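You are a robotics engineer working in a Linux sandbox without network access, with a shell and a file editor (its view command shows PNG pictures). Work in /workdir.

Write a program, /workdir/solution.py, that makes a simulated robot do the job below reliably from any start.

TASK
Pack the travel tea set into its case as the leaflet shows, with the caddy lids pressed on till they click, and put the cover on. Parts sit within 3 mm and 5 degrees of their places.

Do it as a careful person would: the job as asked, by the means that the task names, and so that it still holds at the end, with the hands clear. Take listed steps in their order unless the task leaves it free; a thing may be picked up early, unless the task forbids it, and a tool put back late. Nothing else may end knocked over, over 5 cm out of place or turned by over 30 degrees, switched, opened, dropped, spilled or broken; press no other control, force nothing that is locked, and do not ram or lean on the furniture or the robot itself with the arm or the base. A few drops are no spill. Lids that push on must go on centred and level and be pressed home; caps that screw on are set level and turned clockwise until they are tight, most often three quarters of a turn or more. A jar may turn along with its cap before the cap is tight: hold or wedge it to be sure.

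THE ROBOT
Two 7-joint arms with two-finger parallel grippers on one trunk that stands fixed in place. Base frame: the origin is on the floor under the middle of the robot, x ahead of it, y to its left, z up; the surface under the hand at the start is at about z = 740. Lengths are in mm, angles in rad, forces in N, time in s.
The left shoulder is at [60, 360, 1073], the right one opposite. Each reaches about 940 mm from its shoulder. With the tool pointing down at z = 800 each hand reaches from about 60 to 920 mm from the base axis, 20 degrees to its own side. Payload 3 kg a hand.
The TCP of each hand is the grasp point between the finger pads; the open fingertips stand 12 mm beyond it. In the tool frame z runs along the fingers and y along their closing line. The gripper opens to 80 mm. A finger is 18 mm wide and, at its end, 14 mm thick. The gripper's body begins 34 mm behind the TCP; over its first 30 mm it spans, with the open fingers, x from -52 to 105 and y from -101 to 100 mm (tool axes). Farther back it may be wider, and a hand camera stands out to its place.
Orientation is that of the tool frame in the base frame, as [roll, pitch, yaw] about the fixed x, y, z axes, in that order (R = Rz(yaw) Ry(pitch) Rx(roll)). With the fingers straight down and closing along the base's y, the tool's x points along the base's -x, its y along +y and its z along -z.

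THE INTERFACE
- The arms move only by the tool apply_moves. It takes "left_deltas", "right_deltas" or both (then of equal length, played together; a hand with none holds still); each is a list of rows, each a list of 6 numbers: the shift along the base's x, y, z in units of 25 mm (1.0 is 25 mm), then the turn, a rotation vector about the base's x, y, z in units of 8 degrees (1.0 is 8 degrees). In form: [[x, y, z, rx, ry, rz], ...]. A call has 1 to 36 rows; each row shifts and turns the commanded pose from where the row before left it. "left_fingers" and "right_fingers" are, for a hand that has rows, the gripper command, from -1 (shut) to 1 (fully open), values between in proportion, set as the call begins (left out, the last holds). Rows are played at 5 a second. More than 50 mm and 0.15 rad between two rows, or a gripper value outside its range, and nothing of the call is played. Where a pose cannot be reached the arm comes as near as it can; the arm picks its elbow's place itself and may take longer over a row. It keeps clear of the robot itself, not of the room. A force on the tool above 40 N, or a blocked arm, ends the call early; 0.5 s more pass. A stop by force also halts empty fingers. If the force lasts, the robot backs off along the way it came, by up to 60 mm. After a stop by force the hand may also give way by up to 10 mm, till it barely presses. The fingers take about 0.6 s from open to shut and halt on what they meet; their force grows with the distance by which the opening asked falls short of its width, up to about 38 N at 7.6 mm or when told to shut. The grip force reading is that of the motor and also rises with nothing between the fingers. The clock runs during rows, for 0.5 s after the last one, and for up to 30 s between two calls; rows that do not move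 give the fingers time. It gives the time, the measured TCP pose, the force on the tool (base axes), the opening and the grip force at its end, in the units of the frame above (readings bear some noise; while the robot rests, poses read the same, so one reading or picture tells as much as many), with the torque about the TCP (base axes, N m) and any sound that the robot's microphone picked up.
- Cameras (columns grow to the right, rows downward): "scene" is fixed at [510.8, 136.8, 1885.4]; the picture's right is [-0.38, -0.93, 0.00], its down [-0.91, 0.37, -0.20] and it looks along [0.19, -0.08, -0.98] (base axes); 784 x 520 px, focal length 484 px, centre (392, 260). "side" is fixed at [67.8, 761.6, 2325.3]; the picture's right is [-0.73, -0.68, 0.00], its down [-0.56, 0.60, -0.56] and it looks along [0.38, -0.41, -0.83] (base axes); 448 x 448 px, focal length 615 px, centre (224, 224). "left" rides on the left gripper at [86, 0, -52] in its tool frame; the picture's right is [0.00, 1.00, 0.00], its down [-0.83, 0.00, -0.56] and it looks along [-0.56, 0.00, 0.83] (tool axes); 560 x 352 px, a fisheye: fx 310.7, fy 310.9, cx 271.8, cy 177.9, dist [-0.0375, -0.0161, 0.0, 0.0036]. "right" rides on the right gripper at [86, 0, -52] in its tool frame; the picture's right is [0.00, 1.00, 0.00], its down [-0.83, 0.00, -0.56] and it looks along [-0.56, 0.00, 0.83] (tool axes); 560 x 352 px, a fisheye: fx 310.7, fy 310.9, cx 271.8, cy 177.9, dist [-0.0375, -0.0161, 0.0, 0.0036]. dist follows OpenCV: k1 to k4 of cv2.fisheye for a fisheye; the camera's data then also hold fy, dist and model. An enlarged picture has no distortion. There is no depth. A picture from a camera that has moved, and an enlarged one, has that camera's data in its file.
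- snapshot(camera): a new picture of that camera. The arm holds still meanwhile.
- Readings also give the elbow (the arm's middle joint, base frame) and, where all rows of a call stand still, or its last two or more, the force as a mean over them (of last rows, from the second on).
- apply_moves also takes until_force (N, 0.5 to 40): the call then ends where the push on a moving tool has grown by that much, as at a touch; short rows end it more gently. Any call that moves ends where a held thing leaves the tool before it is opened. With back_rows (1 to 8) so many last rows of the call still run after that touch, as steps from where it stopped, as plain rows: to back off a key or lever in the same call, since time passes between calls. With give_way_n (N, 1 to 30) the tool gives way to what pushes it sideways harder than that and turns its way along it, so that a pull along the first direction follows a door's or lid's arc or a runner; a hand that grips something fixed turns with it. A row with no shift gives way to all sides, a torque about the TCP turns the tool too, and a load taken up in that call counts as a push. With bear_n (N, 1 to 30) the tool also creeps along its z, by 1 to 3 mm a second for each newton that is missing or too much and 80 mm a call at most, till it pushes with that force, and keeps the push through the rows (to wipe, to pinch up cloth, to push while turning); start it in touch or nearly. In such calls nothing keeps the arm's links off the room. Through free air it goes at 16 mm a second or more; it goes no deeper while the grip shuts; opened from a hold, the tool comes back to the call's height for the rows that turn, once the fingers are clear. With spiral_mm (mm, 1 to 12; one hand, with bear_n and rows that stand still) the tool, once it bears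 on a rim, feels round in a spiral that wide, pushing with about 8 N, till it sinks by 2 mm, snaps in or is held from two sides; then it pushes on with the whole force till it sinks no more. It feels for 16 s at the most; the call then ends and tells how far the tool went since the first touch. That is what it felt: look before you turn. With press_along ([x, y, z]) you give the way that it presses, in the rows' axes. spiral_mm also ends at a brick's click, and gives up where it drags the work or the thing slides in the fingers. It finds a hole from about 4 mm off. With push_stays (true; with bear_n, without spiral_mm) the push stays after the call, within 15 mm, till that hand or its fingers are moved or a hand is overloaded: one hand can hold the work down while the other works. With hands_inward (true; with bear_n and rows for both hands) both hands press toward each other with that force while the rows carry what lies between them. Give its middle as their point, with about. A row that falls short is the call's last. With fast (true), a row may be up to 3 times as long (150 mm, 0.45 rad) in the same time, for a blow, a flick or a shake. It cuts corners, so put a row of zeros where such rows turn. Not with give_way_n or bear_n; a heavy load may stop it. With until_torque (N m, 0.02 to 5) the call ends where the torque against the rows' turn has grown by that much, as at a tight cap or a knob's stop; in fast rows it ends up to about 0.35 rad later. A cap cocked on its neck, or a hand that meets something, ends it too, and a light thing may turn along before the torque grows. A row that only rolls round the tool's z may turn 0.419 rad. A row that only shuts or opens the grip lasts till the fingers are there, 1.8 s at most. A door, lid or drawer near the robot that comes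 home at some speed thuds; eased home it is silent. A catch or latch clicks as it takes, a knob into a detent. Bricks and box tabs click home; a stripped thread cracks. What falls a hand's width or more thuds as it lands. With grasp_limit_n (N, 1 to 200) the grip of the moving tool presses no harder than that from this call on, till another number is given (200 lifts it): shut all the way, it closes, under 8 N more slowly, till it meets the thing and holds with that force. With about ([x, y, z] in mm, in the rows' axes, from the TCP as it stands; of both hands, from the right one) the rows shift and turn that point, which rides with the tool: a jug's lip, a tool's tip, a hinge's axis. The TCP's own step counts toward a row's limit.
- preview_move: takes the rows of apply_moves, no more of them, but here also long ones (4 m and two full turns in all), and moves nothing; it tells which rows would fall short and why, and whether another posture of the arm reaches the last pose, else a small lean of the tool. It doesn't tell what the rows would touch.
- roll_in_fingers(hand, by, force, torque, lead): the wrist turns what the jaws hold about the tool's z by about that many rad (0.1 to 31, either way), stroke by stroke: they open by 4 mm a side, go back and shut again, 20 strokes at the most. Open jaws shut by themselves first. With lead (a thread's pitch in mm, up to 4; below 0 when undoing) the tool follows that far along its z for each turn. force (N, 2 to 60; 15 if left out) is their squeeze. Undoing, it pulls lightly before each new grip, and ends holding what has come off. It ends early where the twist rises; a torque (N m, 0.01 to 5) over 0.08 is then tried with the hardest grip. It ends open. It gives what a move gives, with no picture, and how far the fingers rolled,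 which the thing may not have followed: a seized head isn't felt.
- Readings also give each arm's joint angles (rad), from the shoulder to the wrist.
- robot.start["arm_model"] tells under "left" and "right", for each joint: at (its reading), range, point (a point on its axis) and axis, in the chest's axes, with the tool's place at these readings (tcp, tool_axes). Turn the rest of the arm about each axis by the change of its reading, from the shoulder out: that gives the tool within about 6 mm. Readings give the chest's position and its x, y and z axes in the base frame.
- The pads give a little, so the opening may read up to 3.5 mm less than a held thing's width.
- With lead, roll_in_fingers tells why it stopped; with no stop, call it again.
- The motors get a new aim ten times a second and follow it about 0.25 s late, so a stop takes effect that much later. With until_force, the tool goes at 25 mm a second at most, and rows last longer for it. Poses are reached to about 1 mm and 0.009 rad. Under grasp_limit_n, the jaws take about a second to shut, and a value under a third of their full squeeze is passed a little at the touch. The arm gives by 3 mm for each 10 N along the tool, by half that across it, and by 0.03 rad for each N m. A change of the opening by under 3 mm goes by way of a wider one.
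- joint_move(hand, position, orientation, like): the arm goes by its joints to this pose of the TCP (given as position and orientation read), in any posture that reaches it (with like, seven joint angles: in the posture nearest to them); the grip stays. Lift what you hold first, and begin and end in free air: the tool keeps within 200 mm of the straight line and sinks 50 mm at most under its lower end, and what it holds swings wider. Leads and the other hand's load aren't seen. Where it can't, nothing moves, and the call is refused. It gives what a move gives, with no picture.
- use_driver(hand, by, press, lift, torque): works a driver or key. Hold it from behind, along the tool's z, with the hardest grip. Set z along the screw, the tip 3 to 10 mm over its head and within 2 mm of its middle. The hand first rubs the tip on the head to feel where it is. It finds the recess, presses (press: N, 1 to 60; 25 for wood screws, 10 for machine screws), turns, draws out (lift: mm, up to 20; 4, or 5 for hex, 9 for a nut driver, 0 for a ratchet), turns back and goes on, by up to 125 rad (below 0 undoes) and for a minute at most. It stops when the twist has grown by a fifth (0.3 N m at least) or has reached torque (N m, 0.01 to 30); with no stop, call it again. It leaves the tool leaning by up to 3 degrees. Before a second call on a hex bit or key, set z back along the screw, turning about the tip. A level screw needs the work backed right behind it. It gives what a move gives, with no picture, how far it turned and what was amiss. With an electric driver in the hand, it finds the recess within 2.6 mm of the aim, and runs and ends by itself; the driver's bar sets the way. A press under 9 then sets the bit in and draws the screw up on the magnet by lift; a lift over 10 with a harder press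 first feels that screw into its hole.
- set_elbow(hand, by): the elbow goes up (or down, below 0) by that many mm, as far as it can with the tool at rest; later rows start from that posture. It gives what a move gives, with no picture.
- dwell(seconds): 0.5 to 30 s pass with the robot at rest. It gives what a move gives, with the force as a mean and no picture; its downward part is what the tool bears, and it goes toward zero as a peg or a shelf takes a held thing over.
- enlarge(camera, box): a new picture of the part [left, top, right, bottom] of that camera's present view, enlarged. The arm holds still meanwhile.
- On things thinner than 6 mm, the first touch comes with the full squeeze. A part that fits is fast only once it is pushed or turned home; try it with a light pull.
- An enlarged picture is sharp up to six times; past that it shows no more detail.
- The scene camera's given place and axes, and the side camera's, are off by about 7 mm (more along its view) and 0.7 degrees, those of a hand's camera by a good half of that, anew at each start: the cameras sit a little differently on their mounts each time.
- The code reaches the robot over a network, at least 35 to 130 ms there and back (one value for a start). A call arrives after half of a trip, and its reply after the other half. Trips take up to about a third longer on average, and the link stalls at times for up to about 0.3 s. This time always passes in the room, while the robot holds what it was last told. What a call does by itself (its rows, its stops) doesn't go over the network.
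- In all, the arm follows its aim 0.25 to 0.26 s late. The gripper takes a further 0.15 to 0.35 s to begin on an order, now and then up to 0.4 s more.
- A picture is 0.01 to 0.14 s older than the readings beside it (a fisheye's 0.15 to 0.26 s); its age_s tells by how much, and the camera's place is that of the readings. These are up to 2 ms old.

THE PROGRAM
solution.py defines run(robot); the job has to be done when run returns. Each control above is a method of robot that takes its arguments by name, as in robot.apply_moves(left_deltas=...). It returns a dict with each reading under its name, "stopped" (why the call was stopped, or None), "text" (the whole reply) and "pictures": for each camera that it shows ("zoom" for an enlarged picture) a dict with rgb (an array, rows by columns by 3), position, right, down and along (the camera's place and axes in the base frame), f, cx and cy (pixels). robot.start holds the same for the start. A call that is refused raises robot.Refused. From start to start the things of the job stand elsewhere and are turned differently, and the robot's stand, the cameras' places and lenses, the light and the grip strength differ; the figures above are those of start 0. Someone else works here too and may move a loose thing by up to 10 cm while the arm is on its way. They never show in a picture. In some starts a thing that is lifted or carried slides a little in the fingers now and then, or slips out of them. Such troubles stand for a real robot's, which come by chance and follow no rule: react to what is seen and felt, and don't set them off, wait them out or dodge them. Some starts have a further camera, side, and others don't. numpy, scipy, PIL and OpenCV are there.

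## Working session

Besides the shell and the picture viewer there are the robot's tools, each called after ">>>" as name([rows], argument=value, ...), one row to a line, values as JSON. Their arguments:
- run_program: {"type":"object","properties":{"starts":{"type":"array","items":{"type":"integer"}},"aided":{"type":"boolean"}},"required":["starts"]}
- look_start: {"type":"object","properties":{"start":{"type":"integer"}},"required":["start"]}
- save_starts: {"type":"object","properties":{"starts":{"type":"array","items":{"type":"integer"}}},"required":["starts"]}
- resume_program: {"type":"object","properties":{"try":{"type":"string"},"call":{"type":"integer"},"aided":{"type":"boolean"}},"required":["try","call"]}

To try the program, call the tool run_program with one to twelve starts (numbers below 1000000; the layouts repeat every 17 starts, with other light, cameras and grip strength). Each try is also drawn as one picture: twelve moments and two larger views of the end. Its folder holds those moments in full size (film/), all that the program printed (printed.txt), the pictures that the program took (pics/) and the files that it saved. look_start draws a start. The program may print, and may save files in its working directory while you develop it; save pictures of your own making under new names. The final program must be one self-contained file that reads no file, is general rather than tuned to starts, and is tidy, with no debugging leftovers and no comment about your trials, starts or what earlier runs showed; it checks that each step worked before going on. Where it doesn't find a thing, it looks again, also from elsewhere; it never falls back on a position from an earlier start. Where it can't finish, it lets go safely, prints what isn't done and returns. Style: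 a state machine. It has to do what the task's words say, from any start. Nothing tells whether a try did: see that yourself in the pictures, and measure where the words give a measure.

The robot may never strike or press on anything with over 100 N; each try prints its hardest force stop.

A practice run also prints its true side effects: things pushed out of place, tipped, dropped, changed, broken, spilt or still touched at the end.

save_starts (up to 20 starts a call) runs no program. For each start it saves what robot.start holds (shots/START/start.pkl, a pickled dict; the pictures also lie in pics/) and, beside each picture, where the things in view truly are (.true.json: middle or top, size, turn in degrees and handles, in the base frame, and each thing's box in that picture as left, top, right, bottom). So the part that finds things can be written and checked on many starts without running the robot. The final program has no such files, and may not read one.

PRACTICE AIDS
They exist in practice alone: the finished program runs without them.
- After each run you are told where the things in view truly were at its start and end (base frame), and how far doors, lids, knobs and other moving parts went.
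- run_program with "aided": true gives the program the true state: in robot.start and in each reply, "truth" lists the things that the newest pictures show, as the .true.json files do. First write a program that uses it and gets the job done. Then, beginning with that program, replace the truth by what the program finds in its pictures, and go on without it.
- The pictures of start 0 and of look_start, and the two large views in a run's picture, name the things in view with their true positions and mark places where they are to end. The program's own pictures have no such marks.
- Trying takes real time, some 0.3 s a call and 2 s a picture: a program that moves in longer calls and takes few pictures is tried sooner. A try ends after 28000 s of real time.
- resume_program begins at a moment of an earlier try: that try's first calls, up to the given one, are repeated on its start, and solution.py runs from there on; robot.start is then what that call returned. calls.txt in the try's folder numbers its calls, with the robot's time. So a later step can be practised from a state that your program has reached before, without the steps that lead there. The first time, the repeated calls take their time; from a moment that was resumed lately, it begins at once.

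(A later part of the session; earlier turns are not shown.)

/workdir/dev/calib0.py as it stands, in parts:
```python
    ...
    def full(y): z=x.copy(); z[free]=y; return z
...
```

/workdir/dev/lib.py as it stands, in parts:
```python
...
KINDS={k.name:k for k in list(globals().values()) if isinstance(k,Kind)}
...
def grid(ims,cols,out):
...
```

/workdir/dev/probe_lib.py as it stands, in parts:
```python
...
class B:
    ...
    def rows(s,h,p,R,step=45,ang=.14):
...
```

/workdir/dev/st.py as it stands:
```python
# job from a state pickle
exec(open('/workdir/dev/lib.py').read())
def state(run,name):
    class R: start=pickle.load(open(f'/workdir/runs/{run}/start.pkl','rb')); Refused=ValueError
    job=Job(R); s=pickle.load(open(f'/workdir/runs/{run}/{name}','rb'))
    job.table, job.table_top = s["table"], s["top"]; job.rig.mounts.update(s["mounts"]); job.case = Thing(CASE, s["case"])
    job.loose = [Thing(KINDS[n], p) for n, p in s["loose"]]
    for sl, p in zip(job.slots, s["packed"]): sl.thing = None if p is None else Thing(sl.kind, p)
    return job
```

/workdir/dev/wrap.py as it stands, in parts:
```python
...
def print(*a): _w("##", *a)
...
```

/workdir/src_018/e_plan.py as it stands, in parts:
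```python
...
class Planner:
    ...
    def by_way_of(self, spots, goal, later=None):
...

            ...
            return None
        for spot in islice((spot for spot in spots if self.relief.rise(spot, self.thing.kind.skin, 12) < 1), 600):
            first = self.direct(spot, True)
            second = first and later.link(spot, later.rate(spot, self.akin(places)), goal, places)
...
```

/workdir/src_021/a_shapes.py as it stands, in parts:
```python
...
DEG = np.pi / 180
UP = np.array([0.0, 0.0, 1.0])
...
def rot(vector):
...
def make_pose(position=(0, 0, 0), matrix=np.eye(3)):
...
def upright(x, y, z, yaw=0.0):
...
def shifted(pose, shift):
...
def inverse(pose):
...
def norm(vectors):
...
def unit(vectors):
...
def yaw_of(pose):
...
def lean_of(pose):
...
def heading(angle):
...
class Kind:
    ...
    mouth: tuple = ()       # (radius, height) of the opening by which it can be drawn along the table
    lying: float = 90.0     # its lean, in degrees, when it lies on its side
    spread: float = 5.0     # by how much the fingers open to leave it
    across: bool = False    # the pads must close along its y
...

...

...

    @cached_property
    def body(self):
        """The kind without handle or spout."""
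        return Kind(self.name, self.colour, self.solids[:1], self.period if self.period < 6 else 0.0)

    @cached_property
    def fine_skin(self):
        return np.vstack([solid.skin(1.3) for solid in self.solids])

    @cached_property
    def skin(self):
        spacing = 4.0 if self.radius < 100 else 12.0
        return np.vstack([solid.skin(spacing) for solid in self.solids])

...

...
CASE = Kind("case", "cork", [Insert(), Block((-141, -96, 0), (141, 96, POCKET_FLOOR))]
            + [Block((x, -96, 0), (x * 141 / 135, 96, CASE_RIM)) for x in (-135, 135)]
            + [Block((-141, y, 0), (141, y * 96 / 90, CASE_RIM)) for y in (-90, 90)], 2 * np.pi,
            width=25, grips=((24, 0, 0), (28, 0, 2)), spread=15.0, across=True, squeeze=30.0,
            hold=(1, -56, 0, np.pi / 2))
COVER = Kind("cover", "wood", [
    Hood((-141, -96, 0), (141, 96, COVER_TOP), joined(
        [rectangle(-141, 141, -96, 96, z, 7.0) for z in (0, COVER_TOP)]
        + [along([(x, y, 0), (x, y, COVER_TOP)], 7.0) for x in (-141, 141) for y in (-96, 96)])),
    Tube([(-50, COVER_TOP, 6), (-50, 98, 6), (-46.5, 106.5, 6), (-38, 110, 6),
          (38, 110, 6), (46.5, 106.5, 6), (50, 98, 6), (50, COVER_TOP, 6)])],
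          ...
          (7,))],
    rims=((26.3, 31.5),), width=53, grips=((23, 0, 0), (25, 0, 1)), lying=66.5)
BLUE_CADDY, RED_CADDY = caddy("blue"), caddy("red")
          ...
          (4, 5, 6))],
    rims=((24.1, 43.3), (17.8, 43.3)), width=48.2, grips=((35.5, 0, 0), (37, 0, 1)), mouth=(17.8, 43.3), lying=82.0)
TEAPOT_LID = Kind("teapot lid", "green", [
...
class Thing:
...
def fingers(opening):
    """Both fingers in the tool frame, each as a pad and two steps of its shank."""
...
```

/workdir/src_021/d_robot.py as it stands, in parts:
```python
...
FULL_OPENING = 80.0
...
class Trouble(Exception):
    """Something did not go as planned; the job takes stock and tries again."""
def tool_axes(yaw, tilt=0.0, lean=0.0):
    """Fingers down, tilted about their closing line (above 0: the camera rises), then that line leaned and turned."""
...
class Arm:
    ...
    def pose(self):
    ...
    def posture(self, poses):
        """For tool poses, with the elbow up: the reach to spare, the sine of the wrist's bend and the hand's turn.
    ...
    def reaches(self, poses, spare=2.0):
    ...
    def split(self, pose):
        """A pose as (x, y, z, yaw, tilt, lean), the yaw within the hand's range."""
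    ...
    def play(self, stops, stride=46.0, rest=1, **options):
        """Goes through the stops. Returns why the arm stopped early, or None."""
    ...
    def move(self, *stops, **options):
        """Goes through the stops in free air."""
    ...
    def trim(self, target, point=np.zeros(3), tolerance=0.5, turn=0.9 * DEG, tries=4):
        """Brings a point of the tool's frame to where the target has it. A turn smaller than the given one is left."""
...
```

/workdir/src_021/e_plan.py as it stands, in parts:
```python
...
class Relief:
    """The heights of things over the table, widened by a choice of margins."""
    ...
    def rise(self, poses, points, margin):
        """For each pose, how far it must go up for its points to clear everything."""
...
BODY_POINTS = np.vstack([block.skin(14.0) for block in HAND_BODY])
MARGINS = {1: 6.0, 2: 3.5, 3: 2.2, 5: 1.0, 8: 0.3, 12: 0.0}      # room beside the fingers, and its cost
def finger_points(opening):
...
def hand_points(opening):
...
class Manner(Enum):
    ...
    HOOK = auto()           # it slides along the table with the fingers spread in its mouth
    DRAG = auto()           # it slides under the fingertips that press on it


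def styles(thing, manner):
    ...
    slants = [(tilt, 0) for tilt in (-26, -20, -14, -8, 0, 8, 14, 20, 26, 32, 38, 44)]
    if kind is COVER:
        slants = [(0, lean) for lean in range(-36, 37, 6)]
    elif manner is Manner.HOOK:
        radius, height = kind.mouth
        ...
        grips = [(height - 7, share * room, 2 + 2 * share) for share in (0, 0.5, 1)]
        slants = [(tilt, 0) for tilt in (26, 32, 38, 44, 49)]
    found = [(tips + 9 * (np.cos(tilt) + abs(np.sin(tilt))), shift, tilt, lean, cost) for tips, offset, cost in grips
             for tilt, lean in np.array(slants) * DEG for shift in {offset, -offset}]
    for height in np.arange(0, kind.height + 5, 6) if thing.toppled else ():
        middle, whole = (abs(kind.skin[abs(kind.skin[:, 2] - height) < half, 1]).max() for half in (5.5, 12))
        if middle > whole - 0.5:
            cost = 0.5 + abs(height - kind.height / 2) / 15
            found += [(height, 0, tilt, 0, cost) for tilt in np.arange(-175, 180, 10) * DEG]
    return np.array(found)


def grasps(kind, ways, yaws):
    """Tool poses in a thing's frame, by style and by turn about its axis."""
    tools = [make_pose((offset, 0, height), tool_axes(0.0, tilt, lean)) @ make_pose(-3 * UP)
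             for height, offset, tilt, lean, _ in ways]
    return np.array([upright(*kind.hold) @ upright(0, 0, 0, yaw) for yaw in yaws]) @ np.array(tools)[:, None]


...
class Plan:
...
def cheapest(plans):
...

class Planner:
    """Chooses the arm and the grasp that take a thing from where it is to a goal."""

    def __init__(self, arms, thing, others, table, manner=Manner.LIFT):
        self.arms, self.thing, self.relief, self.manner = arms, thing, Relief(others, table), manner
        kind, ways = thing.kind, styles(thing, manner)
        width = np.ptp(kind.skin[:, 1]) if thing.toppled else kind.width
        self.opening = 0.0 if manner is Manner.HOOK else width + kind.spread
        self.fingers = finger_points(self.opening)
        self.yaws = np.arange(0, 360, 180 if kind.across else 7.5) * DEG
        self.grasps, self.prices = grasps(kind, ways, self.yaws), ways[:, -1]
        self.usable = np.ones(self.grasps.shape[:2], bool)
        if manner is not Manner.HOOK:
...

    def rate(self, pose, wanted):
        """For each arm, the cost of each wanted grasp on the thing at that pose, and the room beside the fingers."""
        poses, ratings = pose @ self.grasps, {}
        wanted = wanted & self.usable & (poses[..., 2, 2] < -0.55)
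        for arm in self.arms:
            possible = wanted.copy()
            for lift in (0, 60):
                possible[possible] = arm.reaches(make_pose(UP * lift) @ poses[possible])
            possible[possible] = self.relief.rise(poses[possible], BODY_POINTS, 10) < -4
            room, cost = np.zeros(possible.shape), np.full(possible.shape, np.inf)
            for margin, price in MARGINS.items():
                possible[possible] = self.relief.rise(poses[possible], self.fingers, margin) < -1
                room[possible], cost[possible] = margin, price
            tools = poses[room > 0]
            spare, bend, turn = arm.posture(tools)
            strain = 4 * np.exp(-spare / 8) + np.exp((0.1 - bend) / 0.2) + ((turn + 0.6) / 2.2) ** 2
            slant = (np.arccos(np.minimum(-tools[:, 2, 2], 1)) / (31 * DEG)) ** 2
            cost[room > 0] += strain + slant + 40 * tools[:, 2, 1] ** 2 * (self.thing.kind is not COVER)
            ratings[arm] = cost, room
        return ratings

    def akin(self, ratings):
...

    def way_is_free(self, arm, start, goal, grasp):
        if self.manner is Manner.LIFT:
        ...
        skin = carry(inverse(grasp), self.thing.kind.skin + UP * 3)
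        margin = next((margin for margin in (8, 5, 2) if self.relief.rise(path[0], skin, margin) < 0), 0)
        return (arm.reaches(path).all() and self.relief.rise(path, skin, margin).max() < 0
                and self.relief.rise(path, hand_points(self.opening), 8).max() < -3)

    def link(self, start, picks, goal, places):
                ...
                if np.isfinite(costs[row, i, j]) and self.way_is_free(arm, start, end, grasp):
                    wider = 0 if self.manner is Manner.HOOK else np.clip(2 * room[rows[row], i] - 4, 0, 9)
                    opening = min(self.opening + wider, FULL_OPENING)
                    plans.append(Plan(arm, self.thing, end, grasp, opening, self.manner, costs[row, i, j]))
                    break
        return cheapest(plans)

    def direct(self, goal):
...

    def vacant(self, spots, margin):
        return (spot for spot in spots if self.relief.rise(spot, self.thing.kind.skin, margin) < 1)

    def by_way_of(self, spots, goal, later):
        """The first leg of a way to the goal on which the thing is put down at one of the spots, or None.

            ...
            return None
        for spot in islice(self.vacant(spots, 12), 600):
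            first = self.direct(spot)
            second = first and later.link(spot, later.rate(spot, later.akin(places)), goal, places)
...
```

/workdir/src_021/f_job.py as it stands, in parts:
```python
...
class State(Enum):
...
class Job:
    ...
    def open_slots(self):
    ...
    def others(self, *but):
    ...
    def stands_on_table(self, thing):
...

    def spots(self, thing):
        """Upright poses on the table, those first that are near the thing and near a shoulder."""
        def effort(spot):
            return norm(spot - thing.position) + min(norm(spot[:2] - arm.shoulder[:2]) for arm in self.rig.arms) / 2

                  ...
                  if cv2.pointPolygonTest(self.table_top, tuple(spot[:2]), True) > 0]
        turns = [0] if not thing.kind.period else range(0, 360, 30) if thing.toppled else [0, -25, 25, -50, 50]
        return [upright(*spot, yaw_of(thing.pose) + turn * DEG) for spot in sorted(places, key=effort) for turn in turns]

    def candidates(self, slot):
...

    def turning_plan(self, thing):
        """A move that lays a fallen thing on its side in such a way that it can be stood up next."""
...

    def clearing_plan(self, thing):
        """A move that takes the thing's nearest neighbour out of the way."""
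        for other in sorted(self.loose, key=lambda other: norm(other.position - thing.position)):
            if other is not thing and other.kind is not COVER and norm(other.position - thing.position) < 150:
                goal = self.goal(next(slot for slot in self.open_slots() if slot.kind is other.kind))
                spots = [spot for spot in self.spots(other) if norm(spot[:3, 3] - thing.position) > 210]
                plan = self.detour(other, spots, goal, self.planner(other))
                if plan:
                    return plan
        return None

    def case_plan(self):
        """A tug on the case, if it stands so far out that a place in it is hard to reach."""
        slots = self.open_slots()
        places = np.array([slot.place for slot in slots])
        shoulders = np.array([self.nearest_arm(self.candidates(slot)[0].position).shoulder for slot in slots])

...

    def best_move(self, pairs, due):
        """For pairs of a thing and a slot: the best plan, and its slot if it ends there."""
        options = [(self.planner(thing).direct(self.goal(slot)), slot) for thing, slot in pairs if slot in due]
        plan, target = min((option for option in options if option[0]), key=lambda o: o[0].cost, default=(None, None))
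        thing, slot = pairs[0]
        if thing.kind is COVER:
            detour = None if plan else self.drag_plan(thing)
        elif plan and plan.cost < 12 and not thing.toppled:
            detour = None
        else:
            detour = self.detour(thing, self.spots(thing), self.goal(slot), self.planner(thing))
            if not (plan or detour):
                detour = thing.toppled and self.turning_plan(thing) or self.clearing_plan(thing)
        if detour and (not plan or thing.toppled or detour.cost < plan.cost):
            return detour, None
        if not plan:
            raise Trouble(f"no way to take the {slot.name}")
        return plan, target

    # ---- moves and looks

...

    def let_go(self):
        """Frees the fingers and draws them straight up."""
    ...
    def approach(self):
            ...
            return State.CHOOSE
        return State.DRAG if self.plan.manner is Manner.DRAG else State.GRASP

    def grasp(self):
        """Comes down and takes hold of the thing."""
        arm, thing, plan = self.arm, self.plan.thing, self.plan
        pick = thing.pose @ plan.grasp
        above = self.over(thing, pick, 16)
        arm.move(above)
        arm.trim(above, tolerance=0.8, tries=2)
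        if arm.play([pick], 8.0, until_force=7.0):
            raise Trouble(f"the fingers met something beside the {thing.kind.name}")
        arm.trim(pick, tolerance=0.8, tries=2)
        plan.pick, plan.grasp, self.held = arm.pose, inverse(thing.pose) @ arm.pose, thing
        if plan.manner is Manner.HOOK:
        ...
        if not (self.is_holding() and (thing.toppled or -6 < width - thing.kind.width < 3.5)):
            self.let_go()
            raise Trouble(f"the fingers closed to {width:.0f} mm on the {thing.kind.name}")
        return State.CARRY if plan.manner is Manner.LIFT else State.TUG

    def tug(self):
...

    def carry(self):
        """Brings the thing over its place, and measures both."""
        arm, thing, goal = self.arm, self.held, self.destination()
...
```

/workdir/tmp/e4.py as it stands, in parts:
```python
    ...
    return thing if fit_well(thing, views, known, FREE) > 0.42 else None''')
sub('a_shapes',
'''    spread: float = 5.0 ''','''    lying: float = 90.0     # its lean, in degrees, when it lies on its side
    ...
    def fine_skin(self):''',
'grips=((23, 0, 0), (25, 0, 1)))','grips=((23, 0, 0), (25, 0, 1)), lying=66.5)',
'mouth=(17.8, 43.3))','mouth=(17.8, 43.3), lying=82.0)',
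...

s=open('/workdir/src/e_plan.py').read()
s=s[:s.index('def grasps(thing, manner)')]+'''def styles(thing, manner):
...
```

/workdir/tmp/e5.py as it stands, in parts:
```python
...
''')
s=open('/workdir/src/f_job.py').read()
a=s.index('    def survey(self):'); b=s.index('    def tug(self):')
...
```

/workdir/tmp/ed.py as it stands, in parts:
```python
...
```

```bash
cd /workdir/tmp && cat > e1.py <<'EOF'
from ed import sub
sub('a_shapes',
'''    lying: float = 90.0     # its lean, in degrees, when it lies on its side
''','',
''', lying=66.5)''',''')''',
''', lying=82.0)''',''')''',
'''    @cached_property
    def fine_skin(self):''','''    @cached_property
    def resting(self):
        """For each lean in degrees, the lean at which it comes to rest when it is let go on the table."""
        leans, skin = np.arange(181), self.body.skin - self.body.skin.mean(0)
        heights = -(np.outer(np.cos(leans * DEG), skin[:, 2]) + np.outer(np.sin(leans * DEG), skin[:, 0])).min(1)
        for _ in range(90):
            near = np.clip(leans[:, None] + (0, -2, 2), 0, 180)
            leans = near[np.arange(181), heights[near].argmin(1)]
        return leans

    @cached_property
    def fine_skin(self):''')
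sub('e_plan',
'''    DRAG = auto()           # it slides under the fingertips that press on it
''','''    DRAG = auto()           # it slides under the fingertips that press on it
    PUSH = auto()           # it slides or rolls ahead of the fingers
''',
'''    if kind is COVER:
        slants = [(0, lean) for lean in range(-36, 37, 6)]
''','''    if manner is Manner.PUSH:
        grips = [(4, offset, offset / 10) for offset in range(24, 72, 4)]
    elif kind is COVER:
        slants = [(0, lean) for lean in range(-36, 37, 6)]
    elif thing.toppled:
        band = kind.skin[kind.skin[:, 1] > kind.skin[:, 1].max() - 0.3, 2]
        heights = [(height, 0) for height in np.linspace(band.min(), band.max(), 1 + int(np.ptp(band) / 9))]
        heights += [(height, over / 2) for over in (5, 9, 10.5, 12) for height in (band.min() - over, band.max() + over)]
        return np.array([(height, offset, tilt * DEG, 0, cost + (abs(height - kind.height / 2) + abs(offset)) / 15)
                         for height, cost in heights for offset in ((0, -30, 30) if kind.across else (0,))
                         for tilt in range(-175, 180, 10)])
''',
'''    found = [(tips + 9 * (np.cos(tilt) + abs(np.sin(tilt))), shift, tilt, lean, cost) for tips, offset, cost in grips
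             for tilt, lean in np.array(slants) * DEG for shift in {offset, -offset}]
    for height in np.arange(0, kind.height + 5, 6) if thing.toppled else ():
        middle, whole = (abs(kind.skin[abs(kind.skin[:, 2] - height) < half, 1]).max() for half in (5.5, 12))
        if middle > whole - 0.5:
            cost = 0.5 + abs(height - kind.height / 2) / 15
            found += [(height, 0, tilt, 0, cost) for tilt in np.arange(-175, 180, 10) * DEG]
    return np.array(found)
''','''    return np.array([(tips + 9 * (np.cos(tilt) + abs(np.sin(tilt))), shift, tilt, lean, cost)
                     for tips, offset, cost in grips for tilt, lean in np.array(slants) * DEG
                     for shift in {offset, -offset}])
''',
'''def grasps(kind, ways, yaws):
    """Tool poses in a thing's frame, by style and by turn about its axis."""''','''def grasps(frame, ways, yaws):
    """Tool poses by style and by turn about the frame's z."""''',
'''    return np.array([upright(*kind.hold) @ upright(0, 0, 0, yaw) for yaw in yaws]) @ np.array(tools)[:, None]
''','''    return np.array([frame @ upright(0, 0, 0, yaw) for yaw in yaws]) @ np.array(tools)[:, None]
''',
'''        self.opening = 0.0 if manner is Manner.HOOK else width + kind.spread
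        self.fingers = finger_points(self.opening)
        self.yaws = np.arange(0, 360, 180 if kind.across else 7.5) * DEG
        self.grasps, self.prices = grasps(kind, ways, self.yaws), ways[:, -1]
''','''        self.opening = {Manner.HOOK: 0.0, Manner.PUSH: 12.0}.get(manner, width + kind.spread)
        self.fingers = finger_points(self.opening)
        self.yaws = np.arange(0, 360, 180 if kind.across and manner is not Manner.PUSH else 7.5) * DEG
        frame = inverse(thing.pose) @ upright(*thing.middle[:2], table) if manner is Manner.PUSH else upright(*kind.hold)
        self.grasps, self.prices = grasps(frame, ways, self.yaws), ways[:, -1]
''',
'''    def rate(self, pose, wanted):
        """For each arm, the cost of each wanted grasp on the thing at that pose, and the room beside the fingers."""
        poses, ratings = pose @ self.grasps, {}
        wanted = wanted & self.usable & (poses[..., 2, 2] < -0.55)
        for arm in self.arms:
            possible = wanted.copy()
            for lift in (0, 60):
                possible[possible] = arm.reaches(make_pose(UP * lift) @ poses[possible])
            possible[possible] = self.relief.rise(poses[possible], BODY_POINTS, 10) < -4
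            room, cost = np.zeros(possible.shape), np.full(possible.shape, np.inf)
            for margin, price in MARGINS.items():
                possible[possible] = self.relief.rise(poses[possible], self.fingers, margin) < -1
                room[possible], cost[possible] = margin, price
            tools = poses[room > 0]
            spare, bend, turn = arm.posture(tools)
            strain = 4 * np.exp(-spare / 8) + np.exp((0.1 - bend) / 0.2) + ((turn + 0.6) / 2.2) ** 2
            slant = (np.arccos(np.minimum(-tools[:, 2, 2], 1)) / (31 * DEG)) ** 2
            cost[room > 0] += strain + slant + 40 * tools[:, 2, 1] ** 2 * (self.thing.kind is not COVER)
            ratings[arm] = cost, room
        return ratings
''','''    def rate_tools(self, arm, poses, wanted):
        """The cost of each wanted pose of the tool, and the room beside the fingers there."""
        possible = wanted & (poses[..., 2, 2] < -0.45)
        for lift in (0, 60):
            possible[possible] = arm.reaches(make_pose(UP * lift) @ poses[possible])
        possible[possible] = self.relief.rise(poses[possible], BODY_POINTS, 10) < -4
        room, cost = np.zeros(possible.shape), np.full(possible.shape, np.inf)
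        for margin, price in MARGINS.items():
            possible[possible] = self.relief.rise(poses[possible], self.fingers, margin) < -1
            room[possible], cost[possible] = margin, price
        tools = poses[room > 0]
        spare, bend, turn = arm.posture(tools)
        strain = 4 * np.exp(-spare / 8) + np.exp((0.1 - bend) / 0.2) + ((turn + 0.6) / 2.2) ** 2
        slant = (np.arccos(np.minimum(-tools[:, 2, 2], 1)) / (31 * DEG)) ** 2
        cost[room > 0] += strain + slant + 40 * tools[:, 2, 1] ** 2 * (self.thing.kind is not COVER)
        return cost, room

    def rate(self, pose, wanted):
        """For each arm, the ratings of the wanted grasps on the thing at that pose."""
        return {arm: self.rate_tools(arm, pose @ self.grasps, wanted & self.usable) for arm in self.arms}

    def best_picks(self, count):
        """For each arm, its cheapest grasps on the thing where it is, as (arm, cost, grasp, room beside the fingers)."""
        for arm, (cost, room) in self.picks.items():
            cost = cost + self.prices[:, None]
            for index in zip(*np.unravel_index(np.argsort(cost, None)[:count], cost.shape)):
                if np.isfinite(cost[index]):
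                    yield arm, cost[index], self.grasps[index], room[index]

    def plan(self, arm, goal, grasp, room, cost):
        wider = np.clip(2 * room - 4, 0, 9) if self.manner in (Manner.LIFT, Manner.TUG) else 0
        return Plan(arm, self.thing, goal, grasp, min(self.opening + wider, FULL_OPENING), self.manner, cost)
''',
'''    def way_is_free(self, arm, start, goal, grasp):''','''    def way_is_free(self, arm, start, goal, grasp, room=8):''',
'''        margin = next((margin for margin in (8, 5, 2) if self.relief.rise(path[0], skin, margin) < 0), 0)
        return (arm.reaches(path).all() and self.relief.rise(path, skin, margin).max() < 0
                and self.relief.rise(path, hand_points(self.opening), 8).max() < -3)
''','''        margin = next((margin for margin in (8, 5, 2) if self.relief.rise(path[0], skin, margin) < 0), 0)
        return (arm.reaches(path).all() and self.relief.rise(path[1:], skin, margin).max() < 0
                and self.relief.rise(path, hand_points(self.opening), int(min(room, 8))).max() < -3)
''',
'''                    wider = 0 if self.manner is Manner.HOOK else np.clip(2 * room[rows[row], i] - 4, 0, 9)
                    opening = min(self.opening + wider, FULL_OPENING)
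                    plans.append(Plan(arm, self.thing, end, grasp, opening, self.manner, costs[row, i, j]))
''','''                    plans.append(self.plan(arm, end, grasp, room[rows[row], i], costs[row, i, j]))
''',
'''    def vacant(self, spots, margin):
        return (spot for spot in spots if self.relief.rise(spot, self.thing.kind.skin, margin) < 1)

''','',
'''        for spot in islice(self.vacant(spots, 12), 600):
''','''        for spot in islice((spot for spot in spots if self.relief.rise(spot, self.thing.kind.skin, 12) < 1), 600):
''')
open('/workdir/src/e_plan.py','a').write('''
    def righting(self, places):
        """The move that does most to stand a fallen thing up: it is set on its edge at one of the places, and settles.

        If it will still lie then, its top shall point to the shoulder, for the next move.
        """
        kind, plans = self.thing.kind, []
        yaws, tilts = (grid.ravel() * DEG for grid in np.mgrid[0:360:30, -48:64:6])
        for arm, price, grasp, room in self.best_picks(60):
            axes = tool_axes(yaws, tilts) @ grasp[:3, :3].T
            leans = np.arccos(np.clip(axes[:, 2, 2], -1, 1)) / DEG
            rests = kind.resting[np.minimum(leans + 12, 180).astype(int)]
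            goals = np.tile(np.eye(4), (len(places), len(axes), 1, 1))
            goals[..., :3, :3], goals[..., :3, 3] = axes, places[:, None] - axes[:, :, 2] * kind.height / 2
            goals[..., 2, 3] = places[:, None, 2] - (axes[:, 2] @ kind.skin.T).min(1)
            facing = unit((arm.shoulder - places) * (1, 1, 0)) @ unit(axes[:, :, 2] * (1, 1, 0)).T
            costs = price + rests / 5 + abs(leans - rests) / 20 + (rests > 0) * (14 - 4 * facing)
            costs += self.rate_tools(arm, goals @ grasp, costs < min([np.inf] + [plan.cost for plan in plans]))[0]
            best = np.unravel_index(costs.argmin(), costs.shape)
            if np.isfinite(costs[best]) and self.way_is_free(arm, self.thing.pose, goals[best], grasp):
                plans.append(self.plan(arm, goals[best], grasp, room, costs[best]))
        return cheapest(plans)

    def push(self, crowding):
        """The push that takes the thing to where the crowding, a cost of its middle's place, is least."""
        thing, plans = self.thing, []
        for arm, price, grasp, room in self.best_picks(400):
            way = unit((thing.middle - carry(thing.pose, grasp[:3, 3])) * (1, 1, 0))
            for distance in (35, 60, 85):
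                cost, goal = price + crowding(thing.middle + distance * way), shifted(thing.pose, distance * way)
                if cost < min([np.inf] + [plan.cost for plan in plans]):
                    if self.way_is_free(arm, thing.pose, goal, grasp, room):
                        plans.append(self.plan(arm, goal, grasp, room, cost))
        return cheapest(plans)
''')
s=open('/workdir/src/f_job.py').read()
old_turn=s[s.index('    def turning_plan'):s.index('    def clearing_plan')]
old_best=s[s.index('    def best_move'):s.index('    # ---- moves and looks')]
sub('f_job',
'''    DRAG = auto()
''','''    DRAG = auto()
    PUSH = auto()
''',
'''    def spots(self, thing):
        """Upright poses on the table, those first that are near the thing and near a shoulder."""
''','''    def places(self, thing):
        """Points on the table, those first that are near the thing and near a shoulder."""
''',
'''        turns = [0] if not thing.kind.period else range(0, 360, 30) if thing.toppled else [0, -25, 25, -50, 50]
        return [upright(*spot, yaw_of(thing.pose) + turn * DEG) for spot in sorted(places, key=effort) for turn in turns]
''','''        return np.array(sorted(places, key=effort))

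    def spots(self, thing):
        """Upright poses for the thing on the table."""
        turns = np.array([0, -25, 25, -50, 50] if thing.kind.period else [0]) * DEG
        return [upright(*place, yaw_of(thing.pose) + turn) for place in self.places(thing) for turn in turns]

    def crowding(self, thing, points):
        """A cost for having the thing's middle over the points: other things are near, or the shoulders far."""
        low = points * (1, 1, 0) + UP * (self.table + 12)
        gap = np.min([other.distance(low) for other in self.others(thing)], 0) - thing.kind.radius
        stretch = np.min([norm((low - arm.shoulder)[..., :2]) for arm in self.rig.arms], 0)
        return np.maximum(70 - gap, 0) ** 2 / 200 + np.maximum(stretch - 720, 0) / 30
''',
old_turn,'''    def righting_plan(self, thing):
        places, chosen = self.places(thing), []
        for place in places[np.argsort(self.crowding(thing, places) + np.arange(len(places)) / 100)[:40]]:
            if all(norm(place - other) > 70 for other in chosen):
                chosen.append(place)
        return self.planner(thing).righting(np.array(chosen[:3]))

    def push_plan(self, thing):
        """A push into the open, for a thing on the table that the fingers cannot get round."""
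        def crowding(point):
            return self.crowding(thing, point) + max(-cv2.pointPolygonTest(self.table_top, tuple(point[:2]), True), 0)

        plan = thing.skin()[:, 2].min() < self.table + 3 and self.planner(thing, manner=Manner.PUSH).push(crowding)
        return plan if plan and crowding(plan.goal[:3, 3]) < crowding(thing.position) - 1 else None

''',
old_best,'''    def best_move(self, pairs, due):
        """For pairs of a thing and a slot: the best plan, and its slot if it ends there."""
        thing, slot = pairs[0]
        options = [(self.planner(t).direct(self.goal(s)), s) for t, s in pairs if s in due and not t.toppled]
        plan, target = min((option for option in options if option[0]), key=lambda o: o[0].cost, default=(None, None))
        if plan and (plan.cost < 12 or thing.kind is COVER):
            return plan, target
        if thing.kind is COVER:
            detour = self.drag_plan(thing)
        else:
            detour = (self.righting_plan(thing) if thing.toppled
                      else self.detour(thing, self.spots(thing), self.goal(slot), self.planner(thing)))
            if not (plan or detour):
                detour = self.push_plan(thing) or self.clearing_plan(thing)
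        if not (plan or detour):
            raise Trouble(f"no way to take the {slot.name}")
        return (detour, None) if cheapest([plan, detour]) is detour else (plan, target)

''',
'''            if other is not thing and other.kind is not COVER and norm(other.position - thing.position) < 150:
''','''            if other is not thing and other.kind is not COVER and norm(other.position - thing.position) < 150:
''',
'''        return State.DRAG if self.plan.manner is Manner.DRAG else State.GRASP

    def grasp(self):
        """Comes down and takes hold of the thing."""
        arm, thing, plan = self.arm, self.plan.thing, self.plan
        pick = thing.pose @ plan.grasp
        above = self.over(thing, pick, 16)
        arm.move(above)
        arm.trim(above, tolerance=0.8, tries=2)
        if arm.play([pick], 8.0, until_force=7.0):
            raise Trouble(f"the fingers met something beside the {thing.kind.name}")
        arm.trim(pick, tolerance=0.8, tries=2)
''','''        return {Manner.DRAG: State.DRAG, Manner.PUSH: State.PUSH}.get(self.plan.manner, State.GRASP)

    def grasp(self):
        """Comes down and takes hold of the thing."""
        arm, thing, plan = self.arm, self.plan.thing, self.plan
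        self.come_down()
''',
'''    def let_go(self):''','''    def come_down(self):
        """Lowers the fingers to their planned place at the thing."""
        arm, thing = self.arm, self.plan.thing
        pick = thing.pose @ self.plan.grasp
        above = self.over(thing, pick, 16)
        arm.move(above)
        arm.trim(above, tolerance=0.8, tries=2)
        if arm.play([pick], 8.0, until_force=7.0):
            raise Trouble(f"the fingers met something beside the {thing.kind.name}")
        arm.trim(pick, tolerance=0.8, tries=2)

    def let_go(self):''',
'''    def carry(self):
        """Brings''','''    def push(self):
        """Pushes a thing into the open."""
        arm, way = self.arm, self.plan.goal[:3, 3] - self.plan.thing.position
        self.come_down()
        arm.play([shifted(arm.pose, way)], 4.0, until_force=8.0)
        arm.move(shifted(arm.pose, -8 * unit(way)), shifted(arm.pose, UP * 70 - 8 * unit(way)), stride=20.0)
        return State.SURVEY

    def carry(self):
        """Brings''',
'''        self.let_go()
        return State.PRESS if self.slot''','''        self.let_go()
        if lean_of(self.plan.goal) > DEG:
            return State.SURVEY
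        return State.PRESS if self.slot''')
EOF
python e1.py && cd .. && cat > dev/t9.py <<'EOF'
# plan for the fallen thing in a run's last state, and follow the predicted outcomes
exec(open('/workdir/dev/st.py').read())
for k in KINDS.values():
    if len(sys.argv)<2 and k not in (CASE,COVER): r=k.resting; print(k.name,[(i,int(r[i])) for i in range(181) if i==0 or abs(r[i]-r[i-1])>3])
def follow(job,t,n=5):
    for _ in range(n):
        t0=time.process_time()
        try: job.patience=14; job.inspected=True; job.choose()
        except Trouble as e: print('   ',e,f'{time.process_time()-t0:.1f}s'); return False
        p=job.plan; a=p.arm
        print('   ',a.name,p.manner.name,p.thing.kind.name,job.slot and job.slot.name,'cost %.1f'%p.cost,'pick',a.split(p.thing.pose@p.grasp)*[1,1,1,1/DEG,1/DEG,1/DEG],'place',a.split(p.goal@p.grasp)*[1,1,1,1/DEG,1/DEG,1/DEG],'lean %.0f>%.0f'%(lean_of(p.thing.pose)/DEG,lean_of(p.goal)/DEG),f'{time.process_time()-t0:.1f}s')
        if job.slot: return True
        u=p.thing; u.pose=p.goal
        if lean_of(p.goal)>DEG:
            l=lean_of(p.goal); r=u.kind.resting[int(l/DEG)]*DEG; ax=unit(np.cross(UP,p.goal[:3,2]))
            m=u.middle; u.pose=make_pose(u.position,rot(ax*(r-l))@u.pose[:3,:3]); u.pose=shifted(u.pose,(m-u.middle)*(1,1,0)); u.pose=shifted(u.pose,UP*(job.table-u.skin()[:,2].min()))
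        if job.stands_on_table(t): return True
    return False
np.set_printoptions(precision=0)
for run in sys.argv[1:]:
    f=sorted(glob.glob(f'/workdir/runs/{run}/s*_recover.pkl'))[-1]
    job=state(run,os.path.basename(f)); t=job.loose[-1]; print(run,t.kind.name); follow(job,t)
EOF
python dev/t9.py; python dev/t9.py 021_start18 021_start19 021_start20 021_start21 021_start22
```

```text
scoop [(0, 0), (82, 90), (101, 180)]
cup [(0, 0), (31, 67), (113, 180)]
blue caddy [(0, 0), (33, 91), (147, 180)]
red caddy [(0, 0), (33, 91), (147, 180)]
caddy lid [(0, 0), (71, 91), (100, 180)]
pitcher [(0, 0), (41, 43), (47, 89), (139, 180)]
teapot [(0, 0), (43, 55), (73, 91), (107, 115), (137, 180)]
strainer [(0, 0), (45, 51), (113, 180)]
infuser [(0, 0), (38, 82), (133, 180)]
teapot lid [(0, 0), (84, 138), (162, 180)]
021_start18 blue caddy
    right LIFT blue caddy None cost 33.7 pick [869. -54. 764. 193.  25.   0.] place [ 735. -435.  767.    0.   18.    0.] lean 90>97 1.6s
    right LIFT blue caddy None cost 6.0 pick [ 733. -435.  765.    0.  -16.    0.] place [ 735. -437.  777.  -90.   60.   -0.] lean 91>15 2.3s
021_start19 cup
    no way to take the lower cup 3 11.2s
021_start20 cup
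    left LIFT cup None cost 18.6 pick [ 768.  274.  772. -112.   10.   20.] place [660. 195. 787. -90.  60.  -0.] lean 67>15 1.6s
021_start21 strainer
    right LIFT strainer None cost 35.9 pick [ 863. -226.  761.   75.  -26.   -1.] place [ 689. -341.  772.  -60.   60.    0.] lean 178>95 2.1s
    right LIFT strainer None cost 2.7 pick [ 683. -331.  765.  -60.  -16.    0.] place [ 660. -410.  763.   30.   24.    0.] lean 51>11 2.6s
021_start22 cup
    left LIFT cup None cost 51.6 pick [ 692.  135.  754. -105.   -2.    0.] place [660. 165. 756. -30.   0.   0.] lean 177>175 2.0s
    right LIFT cup None cost 41.4 pick [660. 164. 756.  67. -25.   0.] place [635. 165. 769. 150.  60.   0.] lean 180>95 2.8s
    left LIFT cup None cost 3.7 pick [648. 157. 767. -30.  32.   0.] place [712. 187. 776. -60. -18.   0.] lean 67>17 2.4s
```

```bash
cd /workdir/tmp && cat > e2.py <<'EOF'
from ed import sub
s=open('/workdir/src/e_plan.py').read()
old_init=s[s.index('        self.opening = {Manner.HOOK'):s.index('    def rate_tools')]
old_bp=s[s.index('    def best_picks'):s.index('    def plan(self')]
old_r=s[s.index('    def righting(self'):]
sub('e_plan',
'''    if manner is Manner.PUSH:
        grips = [(4, offset, offset / 10) for offset in range(24, 72, 4)]
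    elif kind is COVER:''','''    if kind is COVER:''',
'''        heights += [(height, over / 2) for over in (5, 9, 10.5, 12) for height in (band.min() - over, band.max() + over)]
''','''        heights += [(band.max() + 4, 2)] + [(band.min() - under, under / 2) for under in (4, 9, 10.5, 12)]
''',
'''for tilt in (26, 32, 38, 44, 49)]''','''for tilt in (8, 26, 32, 38, 44, 49)]''',
'''def grasps(frame, ways, yaws):
    """Tool poses by style and by turn about the frame's z."""''','''def grasps(kind, ways, yaws):
    """Tool poses in a thing's frame, by style and by turn about its axis."""''',
'''    return np.array([frame @ upright(0, 0, 0, yaw) for yaw in yaws]) @ np.array(tools)[:, None]
''','''    return np.array([upright(*kind.hold) @ upright(0, 0, 0, yaw) for yaw in yaws]) @ np.array(tools)[:, None]


def poses_of(positions, axes):
    """An array of poses from arrays of positions and of axes that broadcast together."""
    poses = np.tile(np.eye(4), (*np.broadcast_shapes(positions.shape[:-1], axes.shape[:-2]), 1, 1))
    poses[..., :3, :3], poses[..., :3, 3] = axes, positions
    return poses
''',
'''        self.arms, self.thing, self.relief, self.manner = arms, thing, Relief(others, table), manner
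''','''        self.arms, self.thing, self.table, self.manner = arms, thing, table, manner
        self.relief, self.own_relief = Relief(others, table), Relief([thing], table - 100)
''',
old_init,'''        self.opening = 0.0 if manner in (Manner.HOOK, Manner.PUSH) else width + kind.spread
        self.fingers = finger_points(self.opening)
        self.yaws = np.arange(0, 360, 180 if kind.across else 7.5) * DEG
        self.grasps, self.prices = grasps(kind, ways, self.yaws), ways[:, -1]
        self.usable = manner is Manner.HOOK or self.passes_thing(thing.pose @ self.grasps)
        self.picks = self.rate(thing.pose, True)

    def passes_thing(self, poses):
        """Whether the hand can come down to the tool poses without meeting the thing itself."""
        return self.own_relief.rise(poses, hand_points(self.opening + 4), 3) < -0.3

''',
old_bp,'',
old_r,'''    def righting(self, places):
        """The move that does most to stand a fallen thing up: it is set on its edge at one of the places, and settles.

        If it will still lie then, its top shall point to the shoulder, for the next move.
        """
        kind, plans = self.thing.kind, []
        yaws, tilts = (grid.ravel() * DEG for grid in np.mgrid[0:360:30, -48:64:6])
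        for arm, (pick, room) in self.picks.items():
            prices = self.prices + pick.min(1)
            for style in sorted(np.flatnonzero(prices < 14), key=prices.__getitem__):
                grasp = self.grasps[style, pick[style].argmin()]
                axes = tool_axes(yaws, tilts) @ grasp[:3, :3].T
                leans = np.arccos(np.clip(axes[:, 2, 2], -1, 1)) / DEG
                rests = kind.resting[np.minimum(leans + 12, 180).astype(int)]
                level = axes[:, :, 2] * (1, 1, 0)
                lowest = (axes[:, 2] @ kind.skin.T).min(1, keepdims=True)
                goals = poses_of(places[:, None] - level * kind.height / 2 - lowest * UP, axes)
                facing = unit(arm.shoulder - places) @ unit(level).T
                costs = prices[style] + rests / 5 + abs(leans - rests) / 20 + (rests > 0) * (14 - 4 * facing)
                costs += self.rate_tools(arm, goals @ grasp, costs < least_cost(plans))[0]
                best = np.unravel_index(costs.argmin(), costs.shape)
                if costs[best] < least_cost(plans) and self.way_is_free(arm, self.thing.pose, goals[best], grasp):
                    plans.append(self.plan(arm, goals[best], grasp, room[style, pick[style].argmin()], costs[best]))
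        return cheapest(plans)

    def push(self, crowding):
        """The push with shut fingers that takes the thing to where the crowding, a cost of its middle's place, is least."""
        thing, plans = self.thing, []
        gaps, yaws, tilts = (grid.ravel() for grid in np.mgrid[24:76:4, 0:360:30, -14:43:14])
        for way in heading(np.arange(0, 360, 15) * DEG):
            behind = np.r_[thing.middle[:2], self.table + 17] - gaps[:, None] * way
            tools = poses_of(behind, tool_axes(yaws * DEG, tilts * DEG))
            usable = self.passes_thing(tools)
            for arm in self.arms:
                costs, room = self.rate_tools(arm, tools, usable)
                best = (costs + gaps / 8).argmin()
                for distance in (35, 60, 85):
                    cost = costs[best] + gaps[best] / 8 + crowding(thing.middle + distance * way)
                    goal, grasp = shifted(thing.pose, distance * way), inverse(thing.pose) @ tools[best]
                    if cost < least_cost(plans) and self.way_is_free(arm, thing.pose, goal, grasp, room[best]):
                        plans.append(self.plan(arm, goal, grasp, room[best], cost))
        return cheapest(plans)
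''',
'''class Planner:''','''def least_cost(plans):
    return min((plan.cost for plan in plans), default=np.inf)


class Planner:''')
sub('a_shapes','''grips=((23, 0, 0), (25, 0, 1)))''','''grips=((23, 0, 0), (25, 0, 1)), mouth=(21.0, 31.5))''')
s=open('/workdir/src/f_job.py').read()
old=s[s.index('    def clearing_plan'):s.index('    def case_plan')]
sub('f_job',old,'''    def clearing_plan(self, thing):
        """A move that takes one of the thing's neighbours out of the way."""
        def distance(pose):
            return norm(pose[:3, 3] - thing.position)

        neighbours = [other for other in self.loose if other.kind is not COVER and 0 < distance(other.pose) < 150]
        for other in sorted(neighbours, key=lambda other: distance(other.pose)):
            goal = self.goal(next(slot for slot in self.open_slots() if slot.kind is other.kind))
            for far in (210, distance(other.pose) + 45):
                spots = [spot for spot in self.spots(other) if distance(spot) > far]
                plan = self.detour(other, spots, goal, self.planner(other))
                if plan:
                    return plan
        return None

''',
"crowding(plan.goal[:3, 3]) < crowding(thing.position) - 1","crowding(Thing(thing.kind, plan.goal).middle) < crowding(thing.middle) - 1")
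EOF
python e2.py && cd .. && python dev/t9.py 021_start18 021_start19 021_start20 021_start21 021_start22
```

```text
021_start18 blue caddy
    right LIFT blue caddy None cost 34.1 pick [869. -54. 764. 193.  25.   0.] place [ 735. -435.  767.    0.   18.    0.] lean 90>97 1.5s
    right LIFT blue caddy None cost 6.0 pick [ 733. -435.  765.    0.  -16.    0.] place [ 735. -437.  777.  -90.   60.   -0.] lean 91>15 2.0s
021_start19 cup
    left HOOK cup None cost 5.5 pick [ 765.  255.  778. -173.    8.   -0.] place [685. 265. 778. -98.   8.   0.] lean 0>0 7.0s
    right LIFT cup None cost 7.9 pick [684. 264. 778. 225.  38.   0.] place [ 711. -436.  778.  -53.   38.    0.] lean 0>0 4.1s
    no way to take the lower cup 3 5.6s
021_start20 cup
    left PUSH cup None cost 6.5 pick [775. 292. 757.   0. -14.   0.] place [753. 210. 757.   0. -14.   0.] lean 67>67 2.5s
    no way to take the upper cup 3 3.3s
021_start21 strainer
    right LIFT strainer None cost 36.1 pick [ 863. -226.  761.   75.  -26.   -1.] place [ 689. -341.  772.  -60.   60.    0.] lean 178>95 1.0s
    right LIFT strainer None cost 2.7 pick [ 683. -331.  765.  -60.  -16.    0.] place [ 660. -410.  763.   30.   24.    0.] lean 51>11 1.9s
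021_start22 cup
    left LIFT cup None cost 37.3 pick [692. 136. 757. -97. -22.   1.] place [635. 240. 769. -60.  60.   0.] lean 177>95 1.0s
    left LIFT cup None cost 4.0 pick [628. 252. 767. -60. -12.   0.] place [632. 242. 776. -30.  36.  -0.] lean 67>19 0.9s
```

```bash
cd /workdir && cat > tmp/d1.py <<'EOF'
exec(open('/workdir/dev/st.py').read())
run='021_start20'
f=sorted(glob.glob(f'/workdir/runs/{run}/s*_recover.pkl'))[-1]
job=state(run,os.path.basename(f)); thing=job.loose[-1]; self=job.planner(thing,manner=Manner.PUSH)
print(thing.middle, job.crowding(thing,thing.middle))
gaps, yaws, tilts = (grid.ravel() for grid in np.mgrid[24:76:4, 0:360:30, -14:43:14])
for a in range(90,271,15):
    way=heading(np.array(a*DEG))
    behind = np.r_[thing.middle[:2], self.table + 17] - gaps[:, None] * way
    tools = poses_of(behind, tool_axes(yaws * DEG, tilts * DEG)); usable = self.passes_thing(tools); arm=self.arms[0]
    costs, room = self.rate_tools(arm, tools, usable); best=(costs+gaps/8).argmin()
    print(a,np.isfinite(costs).sum(),costs[best],gaps[best],yaws[best],tilts[best],room[best],[(round(job.crowding(thing,thing.middle+d*way),1), round(cv2.pointPolygonTest(job.table_top,tuple((thing.middle+d*way)[:2]),True)), self.way_is_free(arm,thing.pose,shifted(thing.pose,d*way),inverse(thing.pose)@tools[best],room[best])) for d in (35,60,85)] if np.isfinite(costs[best]) else '')
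EOF
python tmp/d1.py
```

```text
[763.52 249.53 758.63] 4.971172718623992
90 27 0.19109563808860905 48 0 0 12.0 [(np.float64(5.0), 36, np.True_), (np.float64(5.0), 13, np.True_), (np.float64(5.0), -10, np.True_)]
105 1 0.5720835496160537 52 0 -14 12.0 [(np.float64(2.5), 41, np.True_), (np.float64(1.3), 21, np.True_), (np.float64(0.5), -3, np.True_)]
120 0 inf 24 0 -14 0.0 
135 0 inf 24 0 -14 0.0 
150 0 inf 24 0 -14 0.0 
165 0 inf 24 0 -14 0.0 
180 0 inf 24 0 -14 0.0 
195 0 inf 24 0 -14 0.0 
210 0 inf 24 0 -14 0.0 
225 0 inf 24 0 -14 0.0 
240 0 inf 24 0 -14 0.0 
255 2 0.5913511831259035 44 0 -14 12.0 [(np.float64(2.5), 99, np.True_), (np.float64(1.3), 94, np.True_), (np.float64(0.4), 88, np.True_)]
270 22 0.15804439071515047 48 0 0 12.0 [(np.float64(4.9), 100, np.True_), (np.float64(5.1), 109, np.True_), (np.float64(5.2), 111, np.True_)]
```

```bash
cd /workdir/tmp && cat > e3.py <<'EOF'
from ed import sub
s=open('/workdir/src/e_plan.py').read()
old=s[s.index('    def push(self'):]
sub('e_plan',old,'''    def push(self, crowding):
        """The push with shut fingers that does most to lessen the crowding, a cost of the place of the thing's middle."""
        thing, plans = self.thing, []
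        gaps, heights, yaws, tilts = (grid.ravel() for grid in np.meshgrid(
            range(24, 76, 4), (self.table + 17, thing.middle[2] + 11), range(0, 360, 30), range(-26, 43, 13)))
        for way in heading(np.arange(0, 360, 15) * DEG):
            gains = {distance: crowding(thing.middle) - crowding(thing.middle + distance * way) for distance in (35, 60, 85)}
            if max(gains.values()) < 0.3:
                continue
            behind = thing.middle * (1, 1, 0) - np.outer(gaps, way) + np.outer(heights, UP)
            tools = poses_of(behind, tool_axes(yaws * DEG, tilts * DEG))
            usable = self.passes_thing(tools)
            for arm in self.arms:
                costs, room = self.rate_tools(arm, tools, usable)
                best = (costs + gaps / 8).argmin()
                for distance, gain in gains.items():
                    goal, grasp = shifted(thing.pose, distance * way), inverse(thing.pose) @ tools[best]
                    cost = costs[best] - 2 * gain
                    if gain > 0.3 and cost < least_cost(plans) and self.way_is_free(arm, thing.pose, goal, grasp, room[best]):
                        plans.append(self.plan(arm, goal, grasp, room[best], cost))
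        return cheapest(plans)
''')
sub('f_job','np.maximum(70 - gap, 0) ** 2 / 200','np.maximum(100 - gap, 0) ** 2 / 400',
'''        plan = thing.skin()[:, 2].min() < self.table + 3 and self.planner(thing, manner=Manner.PUSH).push(crowding)
        return plan if plan and crowding(Thing(thing.kind, plan.goal).middle) < crowding(thing.middle) - 1 else None
''','''        on_table = thing.skin()[:, 2].min() < self.table + 3
        return self.planner(thing, manner=Manner.PUSH).push(crowding) if on_table else None
''')
EOF
python e3.py && cd .. && python dev/t9.py 021_start19 021_start20
```

```text
021_start19 cup
    left HOOK cup None cost 5.5 pick [ 765.  255.  778. -173.    8.   -0.] place [685. 265. 778. -98.   8.   0.] lean 0>0 8.2s
    left PUSH cup None cost -13.6 pick [ 798.  244.  770. -180.   26.    0.] place [ 768.  192.  770. -180.   26.    0.] lean 66>66 3.2s
    left PUSH cup None cost -6.3 pick [ 788.  130.  770. -180.   13.    0.] place [ 758.  147.  770. -180.   13.    0.] lean 66>66 2.6s
    left LIFT cup None cost 31.0 pick [ 723.  186.  769. -118.   39.    6.] place [719. 174. 769. -30.  12.   0.] lean 66>93 0.8s
    left LIFT cup None cost 3.9 pick [723. 172. 767. -30. -11.   0.] place [659. 166. 775. -60.  42.   0.] lean 66>13 1.2s
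021_start20 cup
    left PUSH cup None cost -17.5 pick [ 797.  216.  770. -180.   13.    0.] place [ 737.  276.  770. -180.   13.    0.] lean 67>67 2.7s
    left LIFT cup None cost 4.0 pick [ 707.  323.  767. -103.  -11.   -1.] place [684. 291. 775. -60.  42.   0.] lean 66>13 1.0s
```

```bash
cd /workdir && cat dev/t5.py && cat dev/drvR.py
```

```text
# whole teapot story per layout
exec(open('/workdir/dev/t4.py').read().split("def desc")[0])
def desc(p):
    if not p: return 'NONE'
    y,l,ti=Rotation.from_matrix(p.grasp[:3,:3]@TOOL_DOWN).as_euler('ZXY')/DEG
    return f"{p.thing.kind.name} {p.arm.name[0]} c{p.cost:.1f} {'' if p.manner is Manner.LIFT else p.manner.name+str(p.grasp[:3,3].round())} t{ti+l:.0f}"
for s in map(int,sys.argv[1:]):
    job=setup(s); pack(job,'blue caddy'); job.inspected=True; out=[]; t0=time.time()
    for n in range(16):
        try:
            if job.choose() is State.FINISH: break
        except Trouble as e: out.append(str(e)); break
        p=job.plan; t=p.thing
        if not job.slot: out.append(f"[{len(job.packed())}] "+desc(p)+f" by{(p.goal[:2,3]-t.position[:2]).round()} {wrap(yaw_of(p.goal)-yaw_of(t.pose))/DEG:.0f}")
        else:
            if p.cost>8 or t.kind is TEAPOT: out.append(desc(p))
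            job.slot.thing=t; job.loose.remove(t)
        t.pose=p.goal
    print(s,f'{time.time()-t0:.0f}s','; '.join(out),flush=True)
# resume driver: /workdir/tmp/resume.json = {"run":..., "state": pkl name, "next": state, "start": optional pkl}
import json as _json
def run(robot):
    try:
        cfg = _json.load(open("/workdir/tmp/resume.json")); d = f"/workdir/runs/{cfg['run']}/"
        now, first = robot.start, _pickle.load(open(cfg.get("start") or d + "start.pkl", "rb")); _pickle.dump(first, open("start.pkl", "wb"))
        class R:
            start, Refused = first, robot.Refused
            def __getattr__(self, n): return getattr(robot, n)
        job = Job(R()); job.rig.readings.update(now); job.rig.call("dwell", seconds=0.5); _D["n"] += cfg.get("call", 0)
        s = _pickle.load(open(d + cfg["state"], "rb")); K = {k.name: k for k in list(globals().values()) if isinstance(k, Kind)}
        job.table, job.table_top = s["table"], s["top"]; job.rig.mounts.update(s["mounts"]); job.case = Thing(CASE, s["case"])
        job.loose = [Thing(K[n], p) for n, p in s["loose"]]
        for sl, p in zip(job.slots, s["packed"]): sl.thing = None if p is None else Thing(sl.kind, p)
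        exec(cfg.get("code", ""), globals(), dict(job=job))
        job.run(State[cfg["next"]])
    except Exception:
        _w(_tb.format_exc()); _bi.print(_tb.format_exc()[-700:])
```

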